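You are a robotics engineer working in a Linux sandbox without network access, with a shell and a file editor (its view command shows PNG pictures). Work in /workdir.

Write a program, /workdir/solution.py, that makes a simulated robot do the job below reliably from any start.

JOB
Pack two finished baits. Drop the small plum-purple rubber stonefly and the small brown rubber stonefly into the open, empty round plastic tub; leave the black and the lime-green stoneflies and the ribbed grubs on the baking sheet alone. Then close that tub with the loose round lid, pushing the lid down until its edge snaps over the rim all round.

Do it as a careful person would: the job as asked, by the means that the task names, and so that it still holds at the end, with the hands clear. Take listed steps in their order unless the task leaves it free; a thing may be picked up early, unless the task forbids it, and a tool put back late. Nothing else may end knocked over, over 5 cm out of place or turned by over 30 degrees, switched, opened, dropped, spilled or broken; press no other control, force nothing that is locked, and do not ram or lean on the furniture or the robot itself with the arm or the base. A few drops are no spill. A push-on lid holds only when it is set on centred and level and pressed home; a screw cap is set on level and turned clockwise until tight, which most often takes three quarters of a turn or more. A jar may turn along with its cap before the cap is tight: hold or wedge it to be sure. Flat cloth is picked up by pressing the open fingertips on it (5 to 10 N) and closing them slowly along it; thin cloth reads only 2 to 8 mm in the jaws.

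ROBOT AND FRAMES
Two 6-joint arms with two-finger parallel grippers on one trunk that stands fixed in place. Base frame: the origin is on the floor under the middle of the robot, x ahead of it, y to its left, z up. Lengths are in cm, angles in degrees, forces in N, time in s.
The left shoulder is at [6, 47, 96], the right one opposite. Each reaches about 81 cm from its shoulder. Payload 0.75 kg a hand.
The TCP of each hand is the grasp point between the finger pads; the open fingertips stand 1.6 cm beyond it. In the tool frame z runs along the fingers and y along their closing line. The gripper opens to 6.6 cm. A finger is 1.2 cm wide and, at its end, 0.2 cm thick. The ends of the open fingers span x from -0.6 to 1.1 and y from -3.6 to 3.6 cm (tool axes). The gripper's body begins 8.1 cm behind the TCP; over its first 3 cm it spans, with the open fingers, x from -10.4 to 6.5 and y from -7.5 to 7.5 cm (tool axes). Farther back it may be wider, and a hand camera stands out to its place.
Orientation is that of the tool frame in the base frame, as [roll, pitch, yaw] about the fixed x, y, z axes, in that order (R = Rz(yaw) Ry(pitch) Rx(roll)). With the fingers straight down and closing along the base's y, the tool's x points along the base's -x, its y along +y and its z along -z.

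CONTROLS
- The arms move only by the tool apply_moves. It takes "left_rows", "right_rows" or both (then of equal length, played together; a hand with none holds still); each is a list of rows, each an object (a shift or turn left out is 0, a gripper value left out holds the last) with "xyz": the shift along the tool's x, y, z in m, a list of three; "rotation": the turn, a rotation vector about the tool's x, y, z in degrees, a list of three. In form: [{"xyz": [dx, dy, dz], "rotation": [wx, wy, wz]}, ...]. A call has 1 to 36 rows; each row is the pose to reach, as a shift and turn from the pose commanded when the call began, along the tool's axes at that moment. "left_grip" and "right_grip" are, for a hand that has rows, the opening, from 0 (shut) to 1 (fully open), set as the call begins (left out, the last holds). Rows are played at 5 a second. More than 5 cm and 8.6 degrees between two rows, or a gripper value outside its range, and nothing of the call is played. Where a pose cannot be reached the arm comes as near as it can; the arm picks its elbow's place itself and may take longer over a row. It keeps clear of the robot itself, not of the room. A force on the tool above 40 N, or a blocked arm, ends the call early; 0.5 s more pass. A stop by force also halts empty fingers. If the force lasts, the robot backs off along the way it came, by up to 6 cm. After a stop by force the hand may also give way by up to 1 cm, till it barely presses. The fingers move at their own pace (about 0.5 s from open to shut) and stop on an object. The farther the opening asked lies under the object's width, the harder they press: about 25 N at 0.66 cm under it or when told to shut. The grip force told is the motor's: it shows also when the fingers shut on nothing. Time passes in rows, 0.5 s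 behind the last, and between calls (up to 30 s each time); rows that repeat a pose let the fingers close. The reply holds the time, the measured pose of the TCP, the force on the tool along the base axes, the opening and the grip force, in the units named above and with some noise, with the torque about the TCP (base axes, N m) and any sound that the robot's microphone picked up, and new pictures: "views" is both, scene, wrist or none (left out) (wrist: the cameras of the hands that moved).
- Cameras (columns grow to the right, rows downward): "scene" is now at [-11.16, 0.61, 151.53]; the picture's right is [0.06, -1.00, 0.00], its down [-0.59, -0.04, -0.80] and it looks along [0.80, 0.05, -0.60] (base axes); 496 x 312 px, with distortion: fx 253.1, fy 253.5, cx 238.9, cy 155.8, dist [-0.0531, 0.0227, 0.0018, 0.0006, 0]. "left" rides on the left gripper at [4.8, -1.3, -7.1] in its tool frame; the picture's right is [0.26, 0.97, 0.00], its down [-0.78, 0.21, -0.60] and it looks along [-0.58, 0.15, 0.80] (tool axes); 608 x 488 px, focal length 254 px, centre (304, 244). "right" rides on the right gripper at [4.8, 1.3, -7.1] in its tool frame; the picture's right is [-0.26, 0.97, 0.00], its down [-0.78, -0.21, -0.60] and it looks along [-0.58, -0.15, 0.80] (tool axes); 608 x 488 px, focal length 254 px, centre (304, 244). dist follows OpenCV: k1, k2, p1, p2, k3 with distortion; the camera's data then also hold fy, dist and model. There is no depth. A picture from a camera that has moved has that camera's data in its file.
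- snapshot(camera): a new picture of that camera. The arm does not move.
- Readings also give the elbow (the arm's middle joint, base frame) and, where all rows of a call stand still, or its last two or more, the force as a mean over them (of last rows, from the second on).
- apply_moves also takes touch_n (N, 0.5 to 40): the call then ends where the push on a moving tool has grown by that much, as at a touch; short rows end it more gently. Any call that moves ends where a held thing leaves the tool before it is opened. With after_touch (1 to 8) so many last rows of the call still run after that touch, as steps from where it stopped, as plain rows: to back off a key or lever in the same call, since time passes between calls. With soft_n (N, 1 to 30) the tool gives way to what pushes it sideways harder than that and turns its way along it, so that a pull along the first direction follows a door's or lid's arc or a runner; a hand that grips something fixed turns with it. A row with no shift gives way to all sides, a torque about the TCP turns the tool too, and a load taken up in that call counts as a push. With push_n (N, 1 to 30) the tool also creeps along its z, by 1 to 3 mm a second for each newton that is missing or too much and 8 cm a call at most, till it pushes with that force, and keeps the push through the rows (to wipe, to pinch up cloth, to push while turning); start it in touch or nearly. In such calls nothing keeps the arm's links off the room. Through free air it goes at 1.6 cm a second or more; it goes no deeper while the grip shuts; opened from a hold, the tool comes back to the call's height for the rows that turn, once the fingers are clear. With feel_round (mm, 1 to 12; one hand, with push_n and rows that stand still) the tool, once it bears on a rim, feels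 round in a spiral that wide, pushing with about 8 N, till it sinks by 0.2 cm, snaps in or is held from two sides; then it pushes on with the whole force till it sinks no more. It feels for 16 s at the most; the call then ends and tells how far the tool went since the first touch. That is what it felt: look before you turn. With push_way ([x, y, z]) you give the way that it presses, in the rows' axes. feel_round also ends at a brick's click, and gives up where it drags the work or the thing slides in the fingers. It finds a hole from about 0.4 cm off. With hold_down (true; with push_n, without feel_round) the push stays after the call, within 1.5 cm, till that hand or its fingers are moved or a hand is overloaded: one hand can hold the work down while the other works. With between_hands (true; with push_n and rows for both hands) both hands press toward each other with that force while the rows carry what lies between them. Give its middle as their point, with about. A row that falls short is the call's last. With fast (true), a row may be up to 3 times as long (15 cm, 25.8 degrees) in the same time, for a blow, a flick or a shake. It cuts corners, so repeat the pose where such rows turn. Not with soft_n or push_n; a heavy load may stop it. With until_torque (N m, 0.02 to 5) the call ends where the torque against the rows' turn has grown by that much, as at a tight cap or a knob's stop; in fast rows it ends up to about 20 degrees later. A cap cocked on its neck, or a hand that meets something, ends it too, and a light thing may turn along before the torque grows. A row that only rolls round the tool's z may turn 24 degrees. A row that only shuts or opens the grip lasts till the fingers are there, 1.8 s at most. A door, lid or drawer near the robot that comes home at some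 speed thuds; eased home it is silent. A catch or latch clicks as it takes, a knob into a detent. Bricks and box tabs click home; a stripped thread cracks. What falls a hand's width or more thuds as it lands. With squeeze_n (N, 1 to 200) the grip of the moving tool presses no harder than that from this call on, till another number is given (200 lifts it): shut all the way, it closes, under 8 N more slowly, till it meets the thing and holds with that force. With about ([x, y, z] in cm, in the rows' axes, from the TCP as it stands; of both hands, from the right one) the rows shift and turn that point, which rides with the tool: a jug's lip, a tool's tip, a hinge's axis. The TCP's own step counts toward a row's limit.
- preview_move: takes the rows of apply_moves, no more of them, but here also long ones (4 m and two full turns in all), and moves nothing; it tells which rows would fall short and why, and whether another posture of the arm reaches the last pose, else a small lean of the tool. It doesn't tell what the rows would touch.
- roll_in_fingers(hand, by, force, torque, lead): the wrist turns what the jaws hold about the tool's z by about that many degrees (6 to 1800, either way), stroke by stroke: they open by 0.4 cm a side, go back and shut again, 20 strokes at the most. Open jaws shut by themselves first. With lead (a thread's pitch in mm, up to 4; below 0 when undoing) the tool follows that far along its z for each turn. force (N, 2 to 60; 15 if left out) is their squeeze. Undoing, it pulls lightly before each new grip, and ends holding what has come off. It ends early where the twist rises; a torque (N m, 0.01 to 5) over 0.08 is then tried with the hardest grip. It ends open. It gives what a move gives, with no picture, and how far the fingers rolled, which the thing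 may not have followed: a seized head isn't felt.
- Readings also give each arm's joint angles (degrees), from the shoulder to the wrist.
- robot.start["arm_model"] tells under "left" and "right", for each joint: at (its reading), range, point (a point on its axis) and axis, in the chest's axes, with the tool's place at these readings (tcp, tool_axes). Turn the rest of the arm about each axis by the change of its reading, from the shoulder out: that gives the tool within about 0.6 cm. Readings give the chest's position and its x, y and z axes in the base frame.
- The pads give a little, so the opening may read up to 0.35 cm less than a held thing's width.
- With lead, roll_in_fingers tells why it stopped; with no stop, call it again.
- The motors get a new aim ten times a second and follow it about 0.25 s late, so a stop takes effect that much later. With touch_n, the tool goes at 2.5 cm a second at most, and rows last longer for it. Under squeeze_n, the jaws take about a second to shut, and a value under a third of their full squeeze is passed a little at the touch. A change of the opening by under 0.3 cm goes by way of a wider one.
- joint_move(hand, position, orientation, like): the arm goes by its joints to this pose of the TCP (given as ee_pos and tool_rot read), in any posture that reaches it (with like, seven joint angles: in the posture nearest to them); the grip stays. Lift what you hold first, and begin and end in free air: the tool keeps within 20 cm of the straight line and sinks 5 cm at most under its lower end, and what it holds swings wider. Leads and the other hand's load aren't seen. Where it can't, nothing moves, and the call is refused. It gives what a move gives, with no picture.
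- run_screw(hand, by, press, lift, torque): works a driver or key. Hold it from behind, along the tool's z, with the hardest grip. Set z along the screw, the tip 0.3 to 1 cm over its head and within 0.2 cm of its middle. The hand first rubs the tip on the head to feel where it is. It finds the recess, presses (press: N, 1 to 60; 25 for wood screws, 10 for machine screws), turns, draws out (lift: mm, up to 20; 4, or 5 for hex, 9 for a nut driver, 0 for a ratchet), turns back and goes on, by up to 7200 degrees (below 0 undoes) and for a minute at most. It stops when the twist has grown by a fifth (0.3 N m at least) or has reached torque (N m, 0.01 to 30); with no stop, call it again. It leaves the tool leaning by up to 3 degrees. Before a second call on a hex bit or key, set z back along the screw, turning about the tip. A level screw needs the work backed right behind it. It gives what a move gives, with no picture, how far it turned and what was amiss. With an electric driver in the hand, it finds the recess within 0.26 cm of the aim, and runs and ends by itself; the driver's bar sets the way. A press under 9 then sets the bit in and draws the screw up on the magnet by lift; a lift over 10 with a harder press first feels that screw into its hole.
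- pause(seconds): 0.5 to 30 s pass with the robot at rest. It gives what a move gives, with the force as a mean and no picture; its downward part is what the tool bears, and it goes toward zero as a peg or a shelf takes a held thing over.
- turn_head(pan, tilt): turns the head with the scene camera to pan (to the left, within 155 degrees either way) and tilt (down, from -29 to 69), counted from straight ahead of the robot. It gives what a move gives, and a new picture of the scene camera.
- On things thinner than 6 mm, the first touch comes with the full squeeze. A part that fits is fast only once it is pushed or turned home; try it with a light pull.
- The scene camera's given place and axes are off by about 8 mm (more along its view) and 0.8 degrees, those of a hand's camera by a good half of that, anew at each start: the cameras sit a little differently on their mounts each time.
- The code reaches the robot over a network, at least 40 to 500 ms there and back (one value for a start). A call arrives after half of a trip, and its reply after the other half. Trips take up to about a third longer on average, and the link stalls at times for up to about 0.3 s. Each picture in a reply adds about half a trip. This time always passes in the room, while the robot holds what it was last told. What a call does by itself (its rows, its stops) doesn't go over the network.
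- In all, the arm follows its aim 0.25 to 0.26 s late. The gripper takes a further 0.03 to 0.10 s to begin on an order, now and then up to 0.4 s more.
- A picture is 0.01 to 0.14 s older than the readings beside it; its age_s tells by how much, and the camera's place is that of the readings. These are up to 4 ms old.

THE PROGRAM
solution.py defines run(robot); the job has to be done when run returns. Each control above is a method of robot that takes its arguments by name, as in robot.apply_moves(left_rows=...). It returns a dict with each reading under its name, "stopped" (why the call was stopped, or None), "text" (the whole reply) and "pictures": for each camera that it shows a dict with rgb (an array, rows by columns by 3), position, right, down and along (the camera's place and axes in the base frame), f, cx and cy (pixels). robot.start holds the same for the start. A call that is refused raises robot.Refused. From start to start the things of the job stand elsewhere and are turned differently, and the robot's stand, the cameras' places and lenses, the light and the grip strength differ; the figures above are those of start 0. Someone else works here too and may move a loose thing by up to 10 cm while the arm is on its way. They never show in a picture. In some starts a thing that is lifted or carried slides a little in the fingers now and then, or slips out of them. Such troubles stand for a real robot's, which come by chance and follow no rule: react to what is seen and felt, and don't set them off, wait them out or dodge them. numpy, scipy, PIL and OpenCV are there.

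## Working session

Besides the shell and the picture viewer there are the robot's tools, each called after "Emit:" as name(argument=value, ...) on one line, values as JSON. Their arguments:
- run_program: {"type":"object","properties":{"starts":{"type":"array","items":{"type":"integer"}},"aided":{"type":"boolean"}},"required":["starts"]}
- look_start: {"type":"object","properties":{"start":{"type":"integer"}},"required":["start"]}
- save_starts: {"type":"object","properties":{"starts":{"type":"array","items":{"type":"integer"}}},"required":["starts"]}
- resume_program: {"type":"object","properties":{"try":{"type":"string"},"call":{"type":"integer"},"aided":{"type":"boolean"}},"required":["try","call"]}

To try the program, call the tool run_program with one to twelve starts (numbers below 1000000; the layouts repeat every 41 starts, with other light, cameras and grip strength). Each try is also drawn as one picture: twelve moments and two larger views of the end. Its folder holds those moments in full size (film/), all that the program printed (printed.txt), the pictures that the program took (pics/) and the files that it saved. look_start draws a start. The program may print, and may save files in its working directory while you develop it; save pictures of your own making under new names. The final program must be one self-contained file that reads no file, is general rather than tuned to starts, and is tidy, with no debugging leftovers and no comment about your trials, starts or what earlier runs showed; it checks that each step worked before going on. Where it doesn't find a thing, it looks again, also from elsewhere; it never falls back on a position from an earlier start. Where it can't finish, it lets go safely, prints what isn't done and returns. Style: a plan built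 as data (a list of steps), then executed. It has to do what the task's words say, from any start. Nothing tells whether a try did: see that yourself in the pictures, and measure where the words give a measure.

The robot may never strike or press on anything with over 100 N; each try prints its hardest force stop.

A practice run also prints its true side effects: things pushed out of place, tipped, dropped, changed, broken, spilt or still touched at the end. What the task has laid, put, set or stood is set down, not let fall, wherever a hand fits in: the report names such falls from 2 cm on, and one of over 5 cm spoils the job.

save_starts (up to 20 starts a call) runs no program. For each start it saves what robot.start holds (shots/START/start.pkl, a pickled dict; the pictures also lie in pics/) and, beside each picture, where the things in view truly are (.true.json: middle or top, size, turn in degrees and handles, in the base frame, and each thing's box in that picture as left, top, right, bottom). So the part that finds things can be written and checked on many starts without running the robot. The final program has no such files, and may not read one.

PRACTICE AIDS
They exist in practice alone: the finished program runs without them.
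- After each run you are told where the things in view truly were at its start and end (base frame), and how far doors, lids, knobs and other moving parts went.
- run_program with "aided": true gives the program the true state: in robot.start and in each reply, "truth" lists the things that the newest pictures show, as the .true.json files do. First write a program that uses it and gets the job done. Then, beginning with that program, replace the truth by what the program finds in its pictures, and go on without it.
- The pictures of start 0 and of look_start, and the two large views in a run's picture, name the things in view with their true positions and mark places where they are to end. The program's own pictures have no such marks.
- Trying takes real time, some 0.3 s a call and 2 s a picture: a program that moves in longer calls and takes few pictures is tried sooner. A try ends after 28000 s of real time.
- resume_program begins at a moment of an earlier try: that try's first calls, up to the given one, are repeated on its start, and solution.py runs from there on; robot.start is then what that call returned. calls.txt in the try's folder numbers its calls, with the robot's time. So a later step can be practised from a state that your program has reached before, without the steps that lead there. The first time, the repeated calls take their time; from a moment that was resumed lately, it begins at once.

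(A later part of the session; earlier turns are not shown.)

```bash
cd /workdir && ls && ls runs | tail -20 && wc -l src/*.py && cat build.sh
```

```text
build.sh
dev
pics
runs
shots
solution.py
src
src_v1
src_v2
src_v3
src_v4
src_v5
src_v6
start0
035_start9
036_start0
037_start0
037_start2
037_start3
037_start7
037_start8
037_start9
038_start0
039_start0
040_start0
040_start11
040_start3
040_start43
040_start7
040_start8
041_start3
041_start43
041_start7
041_start8
  139 src/a_head.py
  319 src/b_vision.py
  261 src/c_arm.py
  558 src/d_job.py
   46 src/e_plan.py
   83 src/z_debug.py
 1406 total
#!/bin/bash
# usage: build.sh [debug]
cd /workdir; python3 - "$@" <<'P'
import sys
parts=['a_head','b_vision','c_arm','d_job','e_plan']+(['z_debug'] if 'debug' in sys.argv else [])
s='\n\n\n'.join(open(f'src/{p}.py').read().strip('\n') for p in parts)+'\n'
for a in sys.argv[1:]:
    if a.startswith('only='): s=s.replace("PLAN = [_step(s) for s in PLAN]","PLAN = [_step(s) for k, s in enumerate(PLAN) if k in (%s,)]"%a[5:])
open('solution.py','w').write(s); compile(s,'solution.py','exec')
P
```

```bash
cd /workdir && cat src/a_head.py src/e_plan.py src/c_arm.py
```

```text
"""Pack the plum and the brown stonefly into the open tub and snap its lid on.

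The lid is wider than the jaws, so it is slid over the bench's front edge, pinched
there, hooked over the tub's far rim, let down and pressed until it snaps.
Lengths are in cm, angles in degrees, and places in the robot's base frame.
"""
from collections import Counter, namedtuple
from itertools import product

import cv2
import numpy as np
from scipy.ndimage import gaussian_filter, gaussian_filter1d, map_coordinates
from scipy.spatial.transform import Rotation

UP = np.array([0.0, 0.0, 1.0])
BENCH = 94.0  # height datum of the bench top; each hand is levelled against it by sight

# Round things, as convex parts, each given by the (radius, height) of its circles.
LID = (((5.7, 0.0), (5.7, 0.2)), ((5.6, 0.2), (5.49, 1.2)))
TUB = (((4.24, 0.36), (4.99, 4.86)), ((5.1, 4.86), (5.1, 5.9)))
LID_RADIUS, LID_HEIGHT, SKIRT_RADIUS, SEAT_HEIGHT = 5.7, 1.2, 5.4, 5.1
TUB_RADIUS, TUB_HEIGHT, TUB_FLOOR_RADIUS = 5.1, 5.9, 4.0

# The hand, in its tool frame.
JAW = 6.6
TIP = np.array([0.4, 0.0, 1.6])  # middle between the fingers' ends
CAMERA = {"left": np.array([4.8, -1.3, -7.1]), "right": np.array([4.8, 1.3, -7.1])}
TIP_X = (0.94, -0.09)  # corners of a finger's end
FLARE = (0.195, 0.5, -0.18)  # growth per cm behind the end: camera side, outward, far side

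# The arms: six joints each, with the elbow above and a ball wrist.
SHOULDER = {"left": np.array([6.0, 47.0, 96.0]), "right": np.array([6.0, -47.0, 96.0])}
JOINT_SIGNS = {"left": np.array([-1, 1, 1, -1, 1, -1]), "right": np.ones(6)}
JOINT_LOW = np.array([-170, -100, 17, -170, -100, -170])
JOINT_HIGH = np.array([170, 67, 160, 170, 123, 170])
UPPER_ARM, FOREARM, ELBOW_OFFSET = 30.59, 30.0, 11.23
HAND = np.array([0.0, 0.0, 20.0])  # from the wrist to the TCP
# Degrees by which a joint trails its command, rising and falling: unloaded, and per cm of lever.
TRAIL = np.array([[-0.11, -0.53, -0.05, -0.18, -0.27, -0.13], [0.14, 0.05, 0.82, 0.14, 0.23, 0.2]])
TRAIL_BY_LEVER = np.array([[0, 0.017, 0, 0.08, 0.065, 0], [0, 0.052, 0, 0.08, 0.065, 0]])
EASY_REACH = 57.0  # of the wrist, with the elbow well bent
PARK = np.array([24.0, 0.0, 20.0])  # from the shoulder
TRAVEL_HEIGHT = BENCH + 18

WORK_MIDDLE, WORK_RADIUS = np.array([45.0, 0.0, BENCH]), 45.0  # what the arms reach
SEARCH = ((9, 0), (5, 14), (-6, 14), (5, 28), (-6, 28), (-9, 0), (5, -14), (-6, -14), (16, 14))
LOOK_DISTANCE, LEANS = 11.0, range(0, 51, 5)
FLY_OPENING, RELEASE_OPENING, FLY_SQUEEZE = 3.0, 1.6, 15
SLIDE_OPENING, PRESS_OPENING = 2.6, 0.4
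NEAR_EDGE = 11.0
BRINK = 2.3  # how far the lid's middle stays on the bench when its rim hangs over
DEEP_BITE = 1.9  # of the fingertips over the lid's edge: it can droop, but not swing out
SHALLOW_BITE = 0.6  # leaves the lower finger room to pass outside the tub's rim
PINCH_PITCH, SLIPPING_PITCH, LOOSE_OPENING = 5, 52, 3.6
# The lid's far skirt by the tub's rim: gap beyond it, height over it, the lid's tilt, cm a row.
RESTING = ((1.3, 1.5, 27, 2.5), (1.3, -0.7, 27, 0.7))
HOOKING = ((0.9, -0.55, 15, 0.5), (0.3, -0.55, 15, 0.3), (-0.3, -0.55, 15, 0.3))
PRESS_FORCES = (13, 15, 17)
ATTEMPTS = 5  # at each step


class Trouble(Exception):
    """A step did not work; the plan says where to take the job up again."""


# ---------------------------------------------------------------- geometry

def unit(v):
    return np.asarray(v, float) / np.linalg.norm(v)


def flat(v):
    return np.array([v[0], v[1], 0.0])


def flat_distance(a, b):
    return np.linalg.norm((a - b)[..., :2], axis=-1)


def at_height(p, z):
    return np.array([p[0], p[1], z])


def heading(yaw):
    return np.array([np.cos(np.radians(yaw)), np.sin(np.radians(yaw)), 0.0])


def bearing(v):
    return np.degrees(np.arctan2(v[1], v[0]))


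def wrap(angle, period=360.0):
    return (angle + period / 2) % period - period / 2


def turn(vector):
    return Rotation.from_rotvec(vector, degrees=True).as_matrix()


def turn_vector(matrix):
    return Rotation.from_matrix(matrix).as_rotvec(degrees=True)


def tilt_to(axis):
    """The least rotation that takes the upright to `axis`."""
    about = np.cross(UP, axis)
    sine = np.linalg.norm(about)
    return turn(about * np.degrees(np.arctan2(sine, axis[2])) / max(sine, 1e-9))


def about_y(angle):
    c, s = np.cos(np.radians(angle)), np.sin(np.radians(angle))
    return np.array([[c, 0, s], [0, 1, 0], [-s, 0, c]])


def about_z(angle):
    c, s = np.cos(np.radians(angle)), np.sin(np.radians(angle))
    return np.array([[c, -s, 0], [s, c, 0], [0, 0, 1]])


def pointing(yaw, lean, roll=0.0):
    """Tool axes with the fingers leaning from straight down toward `yaw`."""
    return about_z(yaw) @ about_y(180 - lean) @ about_z(roll)


def circles(shape, count):
    a = np.linspace(0, 2 * np.pi, count, endpoint=False)
    return np.concatenate([np.c_[r * np.cos(a), r * np.sin(a), np.full(count, z)]
                           for r, z in shape])


def grid(*axes):
    return np.stack(np.meshgrid(*axes, indexing="ij"), -1).reshape(-1, len(axes))


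def span(half, step):
    return np.arange(-half, half + step / 2, step)


# ---------------------------------------------------------------- the plan

Step = namedtuple("Step", "name action arguments again")  # again: the step to go back to

PLAN = [
    Step("find the things", Job.survey, (), "find the things"),
    Step("look into the tub", Job.look_into_tub, (), "find the things"),
    Step("pick up the plum stonefly", Job.pick_fly, ("plum",), "find the things"),
    Step("drop the plum stonefly", Job.drop_fly, ("plum",), "find the things"),
    Step("pick up the brown stonefly", Job.pick_fly, ("brown",), "find the things"),
    Step("drop the brown stonefly", Job.drop_fly, ("brown",), "find the things"),
    Step("slide the lid near the edge", Job.slide_lid_near_edge, (), "find the things"),
    Step("slide the lid over the edge", Job.slide_lid_over_edge, (), "find the things"),
    Step("pinch the lid", Job.pinch_lid, (), "find the things"),
    Step("rest the lid on the tub", Job.rest_lid_on_tub, (), "find the things"),
    Step("shorten the grip", Job.shorten_grip, (), "find the things"),
    Step("hook the lid on the tub", Job.hook_lid, (), "find the things"),
    Step("let the lid down", Job.let_lid_down, (), "press the lid home"),
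    Step("press the lid home", Job.press_lid, (), "press the lid home"),
]


def worked(name, action, *arguments):
    try:
        action(*arguments)
    except Trouble as trouble:
        print(f"{name}: {trouble}")
        return False
    return True


def run(robot):
    job, names = Job(robot), [step.name for step in PLAN]
    failures, index = Counter(), 0
    while index < len(PLAN) and failures[names[index]] < ATTEMPTS:
        step = PLAN[index]
        if worked(step.name, step.action, job, *step.arguments):
            index += 1
            continue
        worked("let go", job.let_go)
        failures[step.name] += 1
        if failures[step.name] < ATTEMPTS:
            index = names.index(step.again)
    for arm in job.arms:
        worked("clear the hand", arm.park)
    print("not done: " + ", ".join(names[index:]) if index < len(PLAN) else "done")
# ---------------------------------------------------------------- arms

Pose = namedtuple("Pose", "tip axes")


def forward(side, q):
    """The pose of the fingertips at the joint angles `q`."""
    swivel = about_z(q[0])
    forearm = swivel @ about_y(q[1] + q[2])
    wrist = (SHOULDER[side] + UPPER_ARM * (swivel @ about_y(q[1] + ELBOW_OFFSET))[:, 2]
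             + FOREARM * forearm[:, 2])
    axes = forearm @ about_z(q[3]) @ about_y(q[4]) @ about_z(q[5])
    return Pose(wrist + axes @ (HAND + TIP), axes)


def inverse(side, pose, bend):
    """Joint angles for `pose`, with the wrist bent to the side `bend` (1 or -1)."""
    wrist = pose.tip - pose.axes @ (HAND + TIP) - SHOULDER[side]
    cosine = (wrist @ wrist - UPPER_ARM ** 2 - FOREARM ** 2) / (2 * UPPER_ARM * FOREARM)
    elbow = np.arccos(np.clip(cosine, -1, 1))
    upper = np.degrees(np.arctan2(np.hypot(wrist[0], wrist[1]), wrist[2]) - np.arctan2(
        FOREARM * np.sin(elbow), UPPER_ARM + FOREARM * np.cos(elbow)))
    swivel, elbow = bearing(wrist), np.degrees(elbow)
    rest = (about_z(swivel) @ about_y(upper + elbow)).T @ pose.axes
    return np.array([swivel, upper - ELBOW_OFFSET, elbow + ELBOW_OFFSET,
                     bearing(bend * rest[:, 2]),
                     bend * np.degrees(np.arccos(np.clip(rest[2, 2], -1, 1))),
                     bearing(bend * rest[2] * [-1, 1, 0])])


def trails(side, q):
    """How far each joint trails its command at `q`, when it rises and when it falls."""
    heights = np.array([backed(forward(side, q + change), 16).tip[2]
                        for change in np.eye(7, 6, -1)])
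    return TRAIL + TRAIL_BY_LEVER * np.degrees(heights[0] - heights[1:])


def joint_room(side, poses, bend):
    """Degrees that the poses leave to the nearest joint limit or to a straight wrist."""
    q = np.array([inverse(side, pose, bend) for pose in poses])
    if len(q) > 1 and abs(np.diff(q, axis=0)).max() > 150:
        return -1.0
    return min((q - JOINT_LOW).min(), (JOINT_HIGH - q).min(), abs(q[:, 4]).min() - 5)


def between(a, b, step=3.0, angle=6.0):
    """Poses on the straight way from `a` to `b`, at most `step` and `angle` apart."""
    rotation = turn_vector(b.axes @ a.axes.T)
    count = int(max(np.linalg.norm(b.tip - a.tip) / step, np.linalg.norm(rotation) / angle)) + 1
    return [Pose(a.tip + (b.tip - a.tip) * t, turn(rotation * t) @ a.axes)
            for t in np.arange(1, count + 1) / count]


def shifted(pose, shift):
    return Pose(pose.tip + shift, pose.axes)


def backed(pose, distance):
    return shifted(pose, -distance * pose.axes[:, 2])


def touching(place, axes, opening=0.0):
    """The pose in which the lowest part of the fingers' ends is at `place`."""
    return Pose(place + axes @ [0.75 * axes[2, 0], opening / 2 * np.tanh(8 * axes[2, 1]), 0], axes)


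def raised(side, pose):
    """The pose at travel height, drawn in toward the shoulder as far as reach needs."""
    pose = Pose(at_height(pose.tip, max(pose.tip[2], TRAVEL_HEIGHT)), pose.axes)
    wrist = pose.tip - pose.axes @ (HAND + TIP) - SHOULDER[side]
    excess = np.linalg.norm(flat(wrist)) - np.sqrt(EASY_REACH ** 2 - wrist[2] ** 2)
    return shifted(pose, -max(excess, 0) * unit(flat(wrist)))


def finger_points(side, opening, backs):
    """Corners of a finger's sections at `backs` cm behind its end, in the tool frame."""
    return np.array([[x + flare * back, side * (opening / 2 + out * (0.2 + FLARE[1] * back)),
                      TIP[2] - back]
                     for back in backs for x, flare in zip(TIP_X, FLARE[::2]) for out in (0, 1)])


def hand_points(opening):
    """Points on the fingers and on the parts behind them, measured from the tip."""
    fingers = [finger_points(side, opening, np.arange(0, 9.1, 0.75)) for side in (-1, 1)]
    body = grid(np.linspace(-10.4, 6.5, 9), np.linspace(-7.5, 7.5, 8), [-8.1])
    camera = grid([3.2, 6.5], span(3.4, 1.7), [0.0])
    camera[:, 2] = -7.1 + 0.75 * (camera[:, 0] - 4.8)
    return np.vstack(fingers) - TIP, np.vstack([body, camera]) - TIP


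def placed(points, pose):
    return pose.tip + points @ pose.axes.T


def tub_room(points, foot, inside=False):
    """The least gap between the points and the tub's wall, seen from outside or inside."""
    radius, height = flat_distance(points, foot), points[:, 2] - foot[2]
    gap = radius - np.interp(height, (0, TUB_HEIGHT), (TUB_FLOOR_RADIUS, TUB_RADIUS))
    gap = -gap if inside else gap
    over = np.hypot(gap if inside else np.maximum(gap, 0), height - TUB_HEIGHT)
    return np.where(height > TUB_HEIGHT, over, gap).min()


class Link:
    """The robot with its newest readings and all that its microphone has heard."""

    def __init__(self, robot):
        self.robot, self.reply, self.heard = robot, robot.start, ""

    def call(self, control, **arguments):
        try:
            reply = getattr(self.robot, control)(**arguments)
        except self.robot.Refused as refusal:
            raise Trouble(f"{control} was refused: {refusal}") from refusal
        self.reply = {**self.reply, **reply}
        self.heard += "".join(line for line in reply["text"].splitlines() if "heard" in line)
        return self.reply


class Arm:
    """One arm. Its soft joints trail their commands, so it aims ahead by that much."""

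    def __init__(self, link, side):
        self.link, self.side, self.bend = link, side, 1
        self.command = None  # the commanded pose, while it is known
        self.mount, self.mount_contrast = np.zeros(3), 0.0
        self.parked = False

    def reading(self, name):
        return self.link.reply[f"{self.side}_{name}"]

    @property
    def pose(self):
        axes = Rotation.from_euler("xyz", self.reading("tool_rot"), degrees=True).as_matrix()
        return Pose(self.reading("ee_pos") + axes @ TIP, axes)

    @property
    def opening(self):
        return self.reading("opening")

    def joints(self, pose):
        return inverse(self.side, pose, self.bend)

    def swing(self, pose, bend):
        """Goes to `pose` by the joints, which also makes the commanded pose known."""
        like = inverse(self.side, pose, bend) * JOINT_SIGNS[self.side]
        self.command = None
        reply = self.link.call(
            "joint_move", hand=self.side, position=(pose.tip - pose.axes @ TIP).tolist(),
            orientation=Rotation.from_matrix(pose.axes).as_euler("xyz", degrees=True).tolist(),
            like=np.insert(like, 2, 0.0).tolist())
        self.bend = 1 if self.reading("joint angles")[5] > 0 else -1
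        if reply["stopped"]:
            raise Trouble(f"the {self.side} arm was stopped: {reply['stopped']}")
        self.command = pose

    def play(self, commands, **options):
        """Plays the commanded poses as rows."""
        commands = [pose for a, b in zip([self.command] + commands, commands)
                    for pose in between(a, b, 4.0, 8.0)]
        for first in range(0, len(commands), 36):
            start, part = self.command, commands[first:first + 36]
            origin = start.tip - start.axes @ TIP
            rows = [{"xyz": ((pose.tip - pose.axes @ TIP - origin) @ start.axes / 100).tolist(),
                     "rotation": turn_vector(start.axes.T @ pose.axes).tolist()} for pose in part]
            reply = self.link.call("apply_moves", **{f"{self.side}_rows": rows}, **options)
            self.command = self.pose if reply["stopped"] else part[-1]
            if reply["stopped"]:
                raise Trouble(f"the {self.side} arm was stopped: {reply['stopped']}")

    def commands_along(self, poses):
        """The commands that lead through `poses`; the first takes up the joints' slack."""
        last = self.joints(self.pose)
        trail, commands = last - self.joints(self.command), []
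        beyond = np.clip(trail - trails(self.side, last), [[-0.7], [0]], [[0], [0.7]])
        for pose in poses:
            q = self.joints(pose)
            change = np.where(abs(q - last) > 0.08, q - last, 0)
            trail = np.select([change > 0, change < 0], list(trails(self.side, q) + beyond), trail)
            if not commands:
                commands.append(forward(self.side, last - trail))
            commands.append(forward(self.side, q - trail))
            last = last + change
        return commands

    def follow(self, goals, step=2.5, **options):
        """Goes in straight lines through the `goals`, by `step` cm a row."""
        poses = [pose for a, b in zip([self.pose, *goals], goals) for pose in between(a, b, step)]
        if joint_room(self.side, poses, self.bend) < 0:
            raise Trouble(f"the {self.side} arm can't reach there")
        commands = self.commands_along(poses)
        self.play(commands + commands[-1:] * 2, **options)

    def go(self, goal, step=2.5):
        self.follow([goal], step)

    def settle(self, goal, tolerance=0.2, step=2.5):
        """Goes to `goal` and corrects till the readings agree."""
        for _ in range(4):
            self.go(goal, step)
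            if np.linalg.norm(self.pose.tip - goal.tip) < tolerance:
                break

    def rise(self):
        """Goes up to travel height, or as near to it as the arm can."""
        self.play(between(self.command, raised(self.side, self.command), 2.5))

    def travel(self, goal, bend=1):
        """Goes to a pose that lies clear above the things on the bench."""
        self.parked = False
        if self.command is None:
            self.swing(self.pose, self.bend)
        if bend != self.bend or joint_room(self.side, between(self.pose, goal), bend) < 5:
            self.rise()
            self.swing(raised(self.side, goal), bend)
        self.go(goal)

    def park(self):
        if not self.parked:
            self.travel(Pose(SHOULDER[self.side] + PARK, pointing(0, 0)))
            self.parked = True

    def grip(self, opening, squeeze=200):
        self.play([self.command] * 2, squeeze_n=squeeze, **{f"{self.side}_grip": opening / JAW})

    def press(self, force, seconds, goal=None):
        """Presses down with `force`, standing still or sliding to `goal`."""
        commands = self.commands_along(between(self.pose, goal, 0.6)) if goal else [self.command]
        self.play(commands + commands[-1:] * int(5 * seconds), push_n=force,
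                  push_way=(-UP @ self.command.axes).tolist())

    def lift_off(self, height):
        """Rises from a press, after which the commanded height is not known."""
        goal = self.pose.tip[2] + height
        for _ in range(6):
            missing = goal - self.pose.tip[2]
            if missing < 0.4:
                break
            self.play(between(self.command, shifted(self.command, missing * UP), 1.0))
        self.swing(self.pose, self.bend)

    def withdraw(self, distance):
        """Backs off along the fingers, after which the commanded pose is known again."""
        self.command = self.command or self.pose
        self.play(between(self.command, backed(self.command, distance), 1.0))
        self.swing(self.pose, self.bend)

    def look(self):
        """A picture of the hand's camera, with its mount corrected and the fingers masked."""
        picture = self.link.call("snapshot", camera=self.side)["pictures"][self.side]
        tip, axes = self.pose
        origin = tip - axes @ TIP
        if self.opening > JAW - 0.2 and self.mount_contrast < 0.7:
            mount, contrast = mount_offset(View(picture, (picture["position"] - origin) @ axes,
                                                axes.T @ camera_axes(picture)), self.opening)
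            if contrast > self.mount_contrast:
                self.mount, self.mount_contrast = mount, contrast
        view = View(picture, picture["position"] + axes @ self.mount)
        for side in (-1, 1):
            view.hide(origin + finger_points(side, self.opening, (0.0, 7.0)) @ axes.T)
        return view
```

```bash
cd /workdir && cat src/d_job.py
```

```text
# ---------------------------------------------------------------- postures

def shortfall(value, wanted):
    """A cost that is nothing at `wanted` and grows steeply toward zero."""
    return 10 * max(0.0, 1 - value / wanted) ** 2


def cheapest(options, what):
    """The option of least cost among tuples (cost, ...), without its cost."""
    best = min(options, key=lambda option: option[0], default=None)
    if best is None:
        raise Trouble(f"no posture to {what}")
    return best[1:]


def downward_postures(arm, place, yaws):
    """(cost, pose) for each yaw at which the hand reaches `place` and can look at it."""
    for yaw, lean in product(yaws, LEANS):
        pose = Pose(place, pointing(yaw, lean))
        room = joint_room(arm.side, [backed(pose, LOOK_DISTANCE), shifted(pose, 3.5 * UP), pose], 1)
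        if room > 3:
            yield shortfall(room, 20) + (lean / 25) ** 2, pose


def outward_yaws(arm, place, half=30):
    return bearing(place - SHOULDER[arm.side]) + span(half, 15)


def looking_options(arms, place):
    for arm in arms:
        for cost, pose in downward_postures(arm, place, outward_yaws(arm, place, 0)):
            yield cost, arm, pose


def tub_options(arms, tub):
    """Postures to look into the tub, in which the hand also reaches its far half."""
    for arm in arms:
        yield from looking_options([arm], tub + 4 * UP + unit(flat(tub - SHOULDER[arm.side])))


def grasp_options(arms, fly, tub):
    fingers, body = hand_points(FLY_OPENING)
    for arm in arms:
        onward = min((cost for cost, _, _ in tub_options([arm], tub + UP)), default=50)
        for skew, half_turn in product(span(50, 10), (0, 180)):
            yaw = fly.yaw + skew + half_turn
            aside = wrap(yaw - bearing(fly.place - SHOULDER[arm.side]))
            for cost, pose in downward_postures(arm, fly.place, [yaw] if abs(aside) < 115 else []):
                room = min(tub_room(placed(np.vstack([fingers, body]), pose), tub),
                           placed(body, pose)[:, 2].min() - fly.place[2] - 1.0)
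                yield (cost + onward + (skew / 22) ** 2 + (aside / 100) ** 2
                       + shortfall(room, 2.0), arm, pose)


def release_options(arm, axes, tub, lying):
    """(cost, pose over the rim, pose inside) for letting a fly go low down, clear of the wall."""
    points = np.vstack(hand_points(RELEASE_OPENING))
    for offset in grid(span(2.0, 0.5), span(2.0, 0.5), [0.0]):
        entry, aside = Pose(tub + offset + (TUB_HEIGHT + 1.5) * UP, axes), np.hypot(*offset[:2])
        if aside > 2.1 or joint_room(arm.side, [entry], arm.bend) < 1:
            continue
        gap = min((flat_distance(place, offset) for place in lying), default=3.0)
        for height in np.arange(1.2, 4.8, 0.4):
            pose = Pose(tub + offset + height * UP, axes)
            room = tub_room(placed(points, pose), tub, inside=True)
            yield ((height / 2) ** 2 + (aside / 4) ** 2 + 0.3 * shortfall(gap, 3.0)
                   + shortfall(room, 0.9), entry, pose)


def slide_options(arm, start, shift, tub):
    """Postures to slide the lid; fingers that lean far grip it only when turned flat."""
    points = np.vstack(hand_points(SLIDE_OPENING))
    for yaw, lean in product(outward_yaws(arm, start), LEANS):
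        pose = touching(start, pointing(yaw, lean, 0 if lean <= 25 else 90), SLIDE_OPENING)
        way = [backed(pose, 7.0), shifted(pose, 2.5 * UP), pose, *between(pose, shifted(pose, shift))]
        room = joint_room(arm.side, way, 1)
        if room > 3:
            gap = min(tub_room(placed(points, at), tub) for at in way)
            yield shortfall(room, 20) + (lean / 25) ** 2 + shortfall(gap, 2.0), pose


def edge_options(arms, place, inward):
    """Postures to look along the bench's edge at `place`, so that its front does not show."""
    for arm, aside, lean in product(arms, (-90, 90), LEANS):
        axes = pointing(bearing(inward), lean, aside)
        camera = place + inward + 5 * axes[:, 0] + 20 * UP
        pose = Pose(camera + axes @ (TIP - CAMERA[arm.side]), axes)
        room = joint_room(arm.side, [pose], 1)
        if room > 3:
            yield shortfall(room, 30) + (lean / 25) ** 2, arm, pose


def edgewise(side, yaw, pitch):
    """Tool axes with the jaws one over the other and the camera on the upper side."""
    return pointing(yaw, 90 - pitch, 90 if side == "right" else -90)


def upper_side(side):
    """The way to the upper jaw of an edgewise hand, in its tool axes."""
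    return UP @ edgewise(side, 0, 0)


def dip(side, angle):
    """The turn, in tool axes, that lowers what lies ahead of an edgewise hand."""
    return turn(angle * np.cross(upper_side(side), UP))


def pinch_pose(side, lid, yaw):
    """Where the hand pinches the `lid`, which then still leans on its far edge."""
    axes, rotation = edgewise(side, yaw, PINCH_PITCH), tilt_to(lid.axis)
    height = LID_HEIGHT / 2 + 2 * LID_RADIUS * np.sin(np.radians(PINCH_PITCH))
    return Pose(lid.foot + rotation @ ((DEEP_BITE - LID_RADIUS) * heading(yaw) + height * UP),
                rotation @ axes)


def pinched_lid(side, bite, aside=0.0, droop=0.0):
    """A lid between the jaws, in tool axes from their tip."""
    foot = dip(side, droop) @ (LID_RADIUS * UP - LID_HEIGHT / 2 * upper_side(side))
    return Round(foot + [aside, 0, -bite], dip(side, droop) @ upper_side(side), 1.0)


def carried(lid, pose):
    return Round(placed(lid.foot, pose), pose.axes @ lid.axis, lid.support)


def in_hand(lid, pose):
    return Round((lid.foot - pose.tip) @ pose.axes, lid.axis @ pose.axes, lid.support)


def droop_of(held):
    """The angle by which a lid that is given in tool axes hangs down from the fingers."""
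    return np.degrees(np.arcsin(held.axis[2]))


def along_lid(held, distance):
    """The point of the lid's lower face that lies `distance` ahead of its middle."""
    return held.foot + distance * unit(UP - held.axis[2] * held.axis)


def hook_pose(side, tub, yaw, held, stage):
    """Where the hand holds the lid's far skirt by the tub's rim, at a `stage` of its way."""
    gap, height, tilt, _ = stage
    axes = edgewise(side, yaw, max(tilt - droop_of(held), PINCH_PITCH))
    tip = ((TUB_RADIUS + gap) * heading(yaw) + (TUB_HEIGHT + height) * UP
           - axes @ along_lid(held, SKIRT_RADIUS))
    return Pose(tub.foot + tilt_to(tub.axis) @ tip, tilt_to(tub.axis) @ axes)


def dipped(side, pose, bite, angle):
    """`pose`, turned about the place where the lid's edge lies on the opened lower finger."""
    axes, edge = pose.axes @ dip(side, angle), -bite * UP - LOOSE_OPENING / 2 * upper_side(side)
    return Pose(pose.tip + (pose.axes - axes) @ edge, axes)


def standing(foot):
    return Round(foot, UP, 1.0)


def overlooking(pose):
    """The pose from which an edgewise hand sees the lid or the tub ahead of it."""
    return shifted(backed(pose, 4.0), 7.0 * UP)


def hook_options(side, bend, tub, yaw):
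    """(cost, yaw, first pose) for the headings near `yaw` along which the lid can be put on."""
    held = pinched_lid(side, DEEP_BITE)
    for aside in span(70, 10):
        rest, hook = (hook_pose(side, standing(tub), yaw + aside, held, stage)
                      for stage in (RESTING[-1], HOOKING[-1]))
        steep = Pose(rest.tip, edgewise(side, yaw + aside, SLIPPING_PITCH + 5))
        room = joint_room(side, [overlooking(rest), rest, steep, hook, backed(hook, 6)], bend)
        if room > 5:
            yield shortfall(room, 30) + abs(aside) / 100, yaw + aside, overlooking(rest)


def carry_options(arms, lids, tub, inward):
    """Ways to pinch the lid at one of the places `lids` and take it to the tub."""
    points = np.vstack(hand_points(JAW))
    for arm, bend, skew in product(arms, (1, -1), span(30, 10)):
        yaw = bearing(inward) + skew
        hooks = sorted(hook_options(arm.side, bend, tub, yaw), key=lambda option: option[0])
        for (hook_cost, _, arrival), (lid_cost, lid) in product(hooks[:1], lids):
            pinch = pinch_pose(arm.side, standing(lid), yaw)
            poses = [backed(pinch, 5), pinch, overlooking(pinch)]
            room = joint_room(arm.side, poses + between(poses[2], arrival, 8, 15), bend)
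            if room > 5:
                gap = min(tub_room(placed(points, pose), tub) for pose in poses)
                yield (hook_cost + lid_cost + shortfall(room, 30) + shortfall(gap, 3.0)
                       + (skew / 35) ** 2 + shortfall(backed(pinch, 27).tip[0] + 12, 10),
                       arm, bend, lid, yaw)


def nearest(flies, place):
    return min(flies, key=lambda fly: flat_distance(fly.place, place), default=None)


# ---------------------------------------------------------------- the job

class Job:
    def __init__(self, robot):
        self.link = Link(robot)
        self.arms = [Arm(self.link, side) for side in SHOULDER]
        self.hand = self.arms[0]  # the arm at work
        self.tub = self.lid = self.edge = None  # as last seen
        self.flies, self.packed = [], {}  # as last seen, on the bench and in the tub
        self.way_back = None  # the poses by which the working hand lifted what it holds
        self.held = None  # the lid, as it lies in the fingers
        self.upright = UP  # the tub's axis, as the hand that holds the lid sees it
        self.yaw = 0.0  # along which the lid is put on

    def bring(self, arm, pose, bend=1):
        """Takes `arm` to `pose`, once the other one is out of the way; empty jaws open."""
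        for other in self.arms:
            if other is not arm:
                other.park()
        self.hand = arm
        arm.travel(pose, bend)
        if arm.opening < JAW - 0.2 and not self.way_back:
            arm.grip(JAW)

    def hover_over(self, place):
        arm, pose = cheapest(looking_options(self.arms, place), "look there")
        self.bring(arm, backed(pose, LOOK_DISTANCE))
        return arm

    def survey(self):
        """Finds the tub, the lid, the bench's front edge and likely flies with the head."""
        for arm in self.arms:
            arm.park()
        for pan in (0, 25, -25):
            view = View(self.link.call("turn_head", pan=pan, tilt=45)["pictures"]["scene"])
            tub, lid = (find_round(view, shape, WORK_MIDDLE, WORK_RADIUS, 0.02, 0.3)
                        for shape in (TUB, LID))
            edge = lid and find_front_edge(view, lid.foot, span(70, 1.0), 40)
            if tub and edge:
                self.tub, self.lid, self.edge = tub.foot, lid.foot, edge
                self.flies = [fly for fly in find_flies(view, at_height(tub.foot, BENCH), 40, 0.45)
                              if (fly.place - edge.point) @ edge.inward > 0]
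                return
        raise Trouble("the tub, the lid or the bench's edge is not to be seen")

    def find_fly(self, kind):
        """Looks closely at the likely places, then all round the tub."""
        likely = sorted(self.flies, key=lambda fly: flat_distance(fly.place, self.tub) / 50
                        - fly.score + 0.3 * (fly.kind != kind))
        along = np.cross(UP, self.edge.inward)
        places = [fly.place for fly in likely[:4]] + [
            self.tub + deep * self.edge.inward + aside * along for deep, aside in SEARCH]
        for place in places:
            if not any(looking_options(self.arms, place)):
                continue
            seen = find_flies(self.hover_over(place).look(), at_height(place, BENCH), 14)
            self.flies = seen + [fly for fly in self.flies if flat_distance(fly.place, place) > 4]
            fly = nearest([fly for fly in seen if fly.kind == kind], place)
            if fly:
                return fly
        raise Trouble(f"the {kind} stonefly is not to be seen")

    def see_fly_again(self, fly):
        """The fly in a new picture of the working hand."""
        seen = nearest([other for other in find_flies(self.hand.look(), fly.place, 3.0, 0.5)
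                        if other.kind == fly.kind], fly.place)
        if seen is None or abs(wrap(seen.yaw - fly.yaw, 180)) > 30:
            raise Trouble(f"the {fly.kind} stonefly is no longer where it was")
        return seen

    def pick_fly(self, kind):
        """Sets the fingertips on the bench on both sides of the fly, shuts them and lifts it."""
        if kind in self.packed:
            return
        fly = self.find_fly(kind)
        arm, grasp = cheapest(grasp_options(self.arms, fly, self.tub), "grasp the fly")
        above = backed(grasp, LOOK_DISTANCE)
        self.bring(arm, above)
        fly = self.see_fly_again(fly)
        arm.grip(FLY_OPENING)
        for tries_left in (2, 1, 0):
            arm.settle(shifted(touching(fly.place, grasp.axes), 3.0 * UP), 0.4)
            fly = self.see_fly_again(fly)
            grasp = touching(fly.place, grasp.axes)
            arm.settle(shifted(grasp, 1.2 * UP), 0.3)
            arm.press(6, 2.4)
            miss = arm.pose.tip - grasp.tip
            if np.linalg.norm(miss) < 0.4 or not tries_left:
                break
            fly = fly._replace(place=fly.place + miss[2] * UP)  # the bench's height, as felt
            arm.lift_off(2.0)
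        arm.grip(0.0, FLY_SQUEEZE)
        self.way_back = [shifted(arm.pose, 0.5 * UP), above]
        arm.lift_off(2.0)
        arm.go(above)
        self.check_hold(f"the {kind} stonefly", 0.15, 1.6)

    def check_hold(self, what, least, most):
        if not least < self.hand.opening < most:
            raise Trouble(f"{what} is not in the fingers")

    def see_tub(self, view):
        tub = find_round(view, TUB, self.tub, 12.0, 1.0, 4.0)
        if tub is None:
            raise Trouble("the tub is no longer where it was")
        self.tub = tub.foot
        return tub

    def stand_over_tub(self, arms):
        """Stands one of the `arms` over the tub, and returns its picture from there."""
        for _ in range(3):
            aim = self.tub
            arm, pose = cheapest(tub_options(arms, aim), "reach the tub")
            self.bring(arm, backed(pose, LOOK_DISTANCE - 1))
            view = arm.look()
            if np.linalg.norm(self.see_tub(view).foot - aim) < 3.0:
                return view
        raise Trouble("the tub does not stay in its place")

    def look_into_tub(self, arms=None):
        self.packed = find_flies_in_tub(self.stand_over_tub(arms or self.arms), self.tub)

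    def drop_fly(self, kind):
        """Takes the fly down into the tub, lets it go and sees that it lies there."""
        if kind in self.packed:
            return
        arm = self.hand
        self.stand_over_tub([arm])
        above = arm.pose
        entry, release = cheapest(release_options(arm, above.axes, self.tub, self.packed.values()),
                                  "reach into the tub")
        arm.settle(entry, 0.3)
        arm.go(release, 1.0)
        self.check_hold(f"the {kind} stonefly", 0.15, 1.6)
        arm.grip(RELEASE_OPENING)
        self.way_back = None
        arm.go(entry, 1.0)
        arm.go(above)
        self.flies = [fly for fly in self.flies if fly.kind != kind]
        self.look_into_tub([arm])
        if kind not in self.packed:
            raise Trouble(f"the {kind} stonefly is not to be seen in the tub")

    def see_lid(self, radius=12.0, tilt_doubt=4.0):
        view = self.hand.look()
        lid = find_round(view, LID, self.lid, radius, 1.0, tilt_doubt)
        if lid is None:
            raise Trouble("the lid is no longer where it was")
        self.lid = lid.foot
        return view, lid

    def depth_of(self, place):
        return (place - self.edge.point) @ self.edge.inward

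    def brink_places(self):
        """(cost, place) for the places at the bench's edge to which the lid can be slid."""
        inward = self.edge.inward
        for aside in span(16, 4):
            place = self.lid + (BRINK - self.depth_of(self.lid)) * inward + aside * np.cross(
                UP, inward)
            gap = (flat_distance(np.linspace(self.lid, place, 12)[1:], self.tub).min()
                   - LID_RADIUS - TUB_FLOOR_RADIUS)
            yield (aside / 12) ** 2 + 3 * shortfall(gap, 4.0), place

    def slide_lid(self, shift, beyond):
        """Slides the lid under the fingertips, set down `beyond` cm past its middle."""
        arm, start = self.hand, self.lid + beyond * self.edge.inward + LID_HEIGHT * UP
        pose, = cheapest(slide_options(arm, start, shift, self.tub), "slide the lid")
        arm.travel(backed(pose, 7.0))
        arm.grip(SLIDE_OPENING)
        arm.settle(shifted(pose, 1.5 * UP), 0.4)
        arm.press(6, 2.4)
        arm.press(6, 0.6, shifted(arm.pose, shift))
        arm.lift_off(2.0)
        self.lid = self.lid + shift

    def slide_lid_near_edge(self):
        """Slides the lid toward a part of the edge from which a hand can take it to the tub."""
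        if self.depth_of(self.lid) > NEAR_EDGE:
            self.stand_over_lid()
            _, _, place, _ = cheapest(carry_options(
                self.arms, list(self.brink_places()), self.tub, self.edge.inward), "take the lid")
            self.slide_lid(place + 5.0 * self.edge.inward - self.lid, -1.0)

    def slide_lid_over_edge(self):
        """Sees lid and edge in one close picture, then slides the lid till it hangs over."""
        for _ in range(2):
            place = self.lid - self.depth_of(self.lid) * self.edge.inward
            arm, pose = cheapest(edge_options(self.arms, place, self.edge.inward), "see the edge")
            self.bring(arm, pose)
            view, lid = self.see_lid()
            view.level_by(lid)
            edge = find_front_edge(view, self.lid, bearing(self.edge.inward) + span(8, 1.0), 25)
            if edge is None or (self.lid - edge.point) @ edge.inward > NEAR_EDGE + 1:
                raise Trouble("the lid does not lie near the bench's edge")
            self.edge = edge
        for _ in range(4):
            if self.depth_of(self.lid) < BRINK + 0.7:
                return
            self.slide_lid((BRINK - self.depth_of(self.lid)) * edge.inward, 2.0)
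            self.bring(arm, pose)
            self.see_lid()
        raise Trouble("the lid does not follow the fingers")

    def pinch_lid(self):
        """Brings the open jaws round the lid's edge by sight, shuts them and lifts it."""
        aim = self.lid
        arm, bend, _, yaw = cheapest(carry_options(
            self.arms, [(0, aim)], self.tub, self.edge.inward), "pinch the lid")
        self.bring(arm, overlooking(pinch_pose(arm.side, standing(aim), yaw)), bend)
        _, lid = self.see_lid()
        if flat_distance(lid.foot, aim) > 5.0:
            raise Trouble("the lid has been moved")
        arm.settle(backed(pinch_pose(arm.side, lid, yaw), 3.0), 0.4)
        for _ in range(6):
            lid = fit_round(arm.look(), LID, lid, doubt(0.4, 0.4, 3.0))
            if lid.support < 0.5:
                raise Trouble("the lid is no longer where it was")
            pinch = pinch_pose(arm.side, lid, yaw)
            error = (pinch.tip - arm.pose.tip) @ pinch.axes
            if abs(error[2]) < 0.15 and np.hypot(*error[:2]) < 0.4:
                break
            arm.follow([pinch], 0.5, touch_n=25)
        else:
            raise Trouble("the fingers don't come to rest at the lid's edge")
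        self.grip_lid(lid)
        low = shifted(arm.pose, 1.8 * UP)
        free = flat_distance(self.lid, self.tub) - LID_RADIUS - TUB_RADIUS - 1.5
        inside = shifted(low, np.clip(free, 0, 5) * self.edge.inward)
        self.way_back = [arm.pose, low, inside, shifted(inside, 9 * UP)]
        arm.follow(self.way_back[1:])

    def grip_lid(self, lid):
        """Shuts the jaws on the edge of the `lid`, which they then hold as it was seen."""
        arm = self.hand
        held = in_hand(lid, arm.pose)
        self.held = pinched_lid(arm.side, -along_lid(held, -LID_RADIUS)[2], held.foot[0])
        arm.grip(0.0)
        self.check_hold("the lid", 0.4, 1.6)

    def see_held_lid(self):
        """Sees how the lid lies in the fingers; returns the picture with the lid masked."""
        arm = self.hand
        self.check_hold("the lid", 0.4, 1.6)
        view, pose = arm.look(), arm.pose
        fingers, view.hidden = view.hidden, np.zeros_like(view.hidden)
        lid = fit_held_lid(view, carried(self.held, pose), pose)
        if lid.support < 0.65:
            bite = LID_RADIUS - np.linalg.norm(self.held.foot[1:])
            guesses = [pinched_lid(arm.side, bite, self.held.foot[0], droop) for droop in (0, 10, 20)]
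            lid = max([lid] + [fit_held_lid(view, carried(guess, pose), pose) for guess in guesses],
                      key=lambda fit: fit.support)
        self.held = in_hand(lid, pose)
        if lid.support < 0.45:
            raise Trouble("the lid does not lie well in the fingers")
        view.hidden = fingers
        view.hide(lid.foot + circles(sum(LID, ()), 30) @ tilt_to(lid.axis).T)
        return view

    def steer_lid(self, stages):
        """Takes the lid's far skirt through the `stages`, looking at lid and tub before each."""
        arm = self.hand
        for stage in stages:
            tub = fit_round(self.see_held_lid(), TUB, Round(self.tub, self.upright, 1.0),
                            doubt(0.6, 0.6, 3.0))
            if tub.support < 0.25:
                raise Trouble("the tub is no longer where it was")
            self.tub, self.upright = tub.foot, tub.axis
            arm.settle(hook_pose(arm.side, tub, self.yaw, self.held, stage), 0.25, stage[-1])

    def rest_lid_on_tub(self):
        """Carries the lid to the tub and lowers its far side onto the rim."""
        arm = self.hand
        for _ in range(3):
            aim = self.tub
            self.yaw, arrival = cheapest(hook_options(
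                arm.side, arm.bend, aim, bearing(arm.pose.axes[:, 2])), "take the lid to the tub")
            arm.go(arrival)
            self.upright = self.see_tub(self.see_held_lid()).axis
            if np.linalg.norm(self.tub - aim) < 3.0:
                break
        self.steer_lid(RESTING)

    def see_loose_lid(self, lid):
        lid = fit_round(self.hand.look(), LID, lid, doubt(0.6, 0.6, 4.0))
        if lid.support < 0.45:
            raise Trouble("the lid is no longer where it was")
        return lid

    def shorten_grip(self):
        """Slips the lower finger nearly out, held steeply so that it doesn't drag the tub along."""
        arm = self.hand
        lid, pitch = carried(self.held, arm.pose), np.degrees(np.arcsin(-arm.pose.axes[:, 2] @ self.upright))
        arm.grip(LOOSE_OPENING)
        arm.go(dipped(arm.side, arm.pose, DEEP_BITE, SLIPPING_PITCH - pitch), 0.5)
        lid = lid._replace(foot=lid.foot - 0.7 * UP)
        for _ in range(6):
            lid = self.see_loose_lid(lid)
            held = in_hand(lid, arm.pose)
            bite = -along_lid(held, -LID_RADIUS)[2]
            log("    BITE %.2f" % bite, along_lid(held, -LID_RADIUS), droop_of(held))
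            if bite < SHALLOW_BITE + 0.15:
                break
            arm.go(backed(arm.pose, 0.8 * (bite - SHALLOW_BITE) + 0.05), 0.3)
        else:
            raise Trouble("the lid does not slip on the finger")
        arm.go(dipped(arm.side, arm.pose, bite, droop_of(held)), 0.5)
        self.grip_lid(self.see_loose_lid(lid))
        log("    HELD", self.held)

    def hook_lid(self):
        """Dips the lid's far skirt behind the tub's rim and draws it back against it."""
        self.steer_lid(HOOKING)

    def let_lid_down(self):
        """The lower finger, opening, lowers the lid's near edge onto the rim."""
        arm = self.hand
        pose, back = arm.pose, -heading(self.yaw)
        arm.look()
        arm.grip(3.0)
        self.way_back = None
        arm.grip(JAW)
        arm.look()
        arm.go(shifted(pose, 0.2 * back - UP), 0.3)
        arm.look()
        arm.go(shifted(pose, 2.5 * back - 0.8 * UP), 0.5)
        arm.go(overlooking(backed(pose, 2.0)))
        self.lid = self.see_loose_lid(Round(self.tub + SEAT_HEIGHT * self.upright, self.upright, 1.0)).foot

    def stand_over_lid(self):
        for _ in range(3):
            aim = self.lid
            self.hover_over(aim)
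            self.see_lid()
            if np.linalg.norm(self.lid - aim) < 3.0:
                return self.hand
        raise Trouble("the lid does not stay in its place")

    def press_lid(self):
        """Presses the lid's middle and lets go, each time harder, till the snap is heard."""
        for force in PRESS_FORCES:
            arm = self.stand_over_lid()
            above = arm.pose
            arm.grip(PRESS_OPENING)
            arm.settle(touching(self.lid + (LID_HEIGHT + 1.3) * UP, above.axes), 0.3)
            arm.press(force, 3.0)
            arm.lift_off(2.0)
            arm.go(above)
            if "snap" in self.link.heard:
                return
        raise Trouble("the lid did not snap")

    def let_go(self):
        """Puts back what the working hand still holds, and draws the hand clear."""
        arm, way_back, self.way_back = self.hand, self.way_back, None
        if way_back and arm.opening > 0.15:
            arm.lift_off(max(BENCH + 9 - arm.pose.tip[2], 0.0))
            arm.travel(way_back[-1], arm.bend)
            arm.follow(way_back[::-1], 1.0)
            arm.grip(FLY_OPENING)
        arm.withdraw(4.0)
        arm.rise()
```

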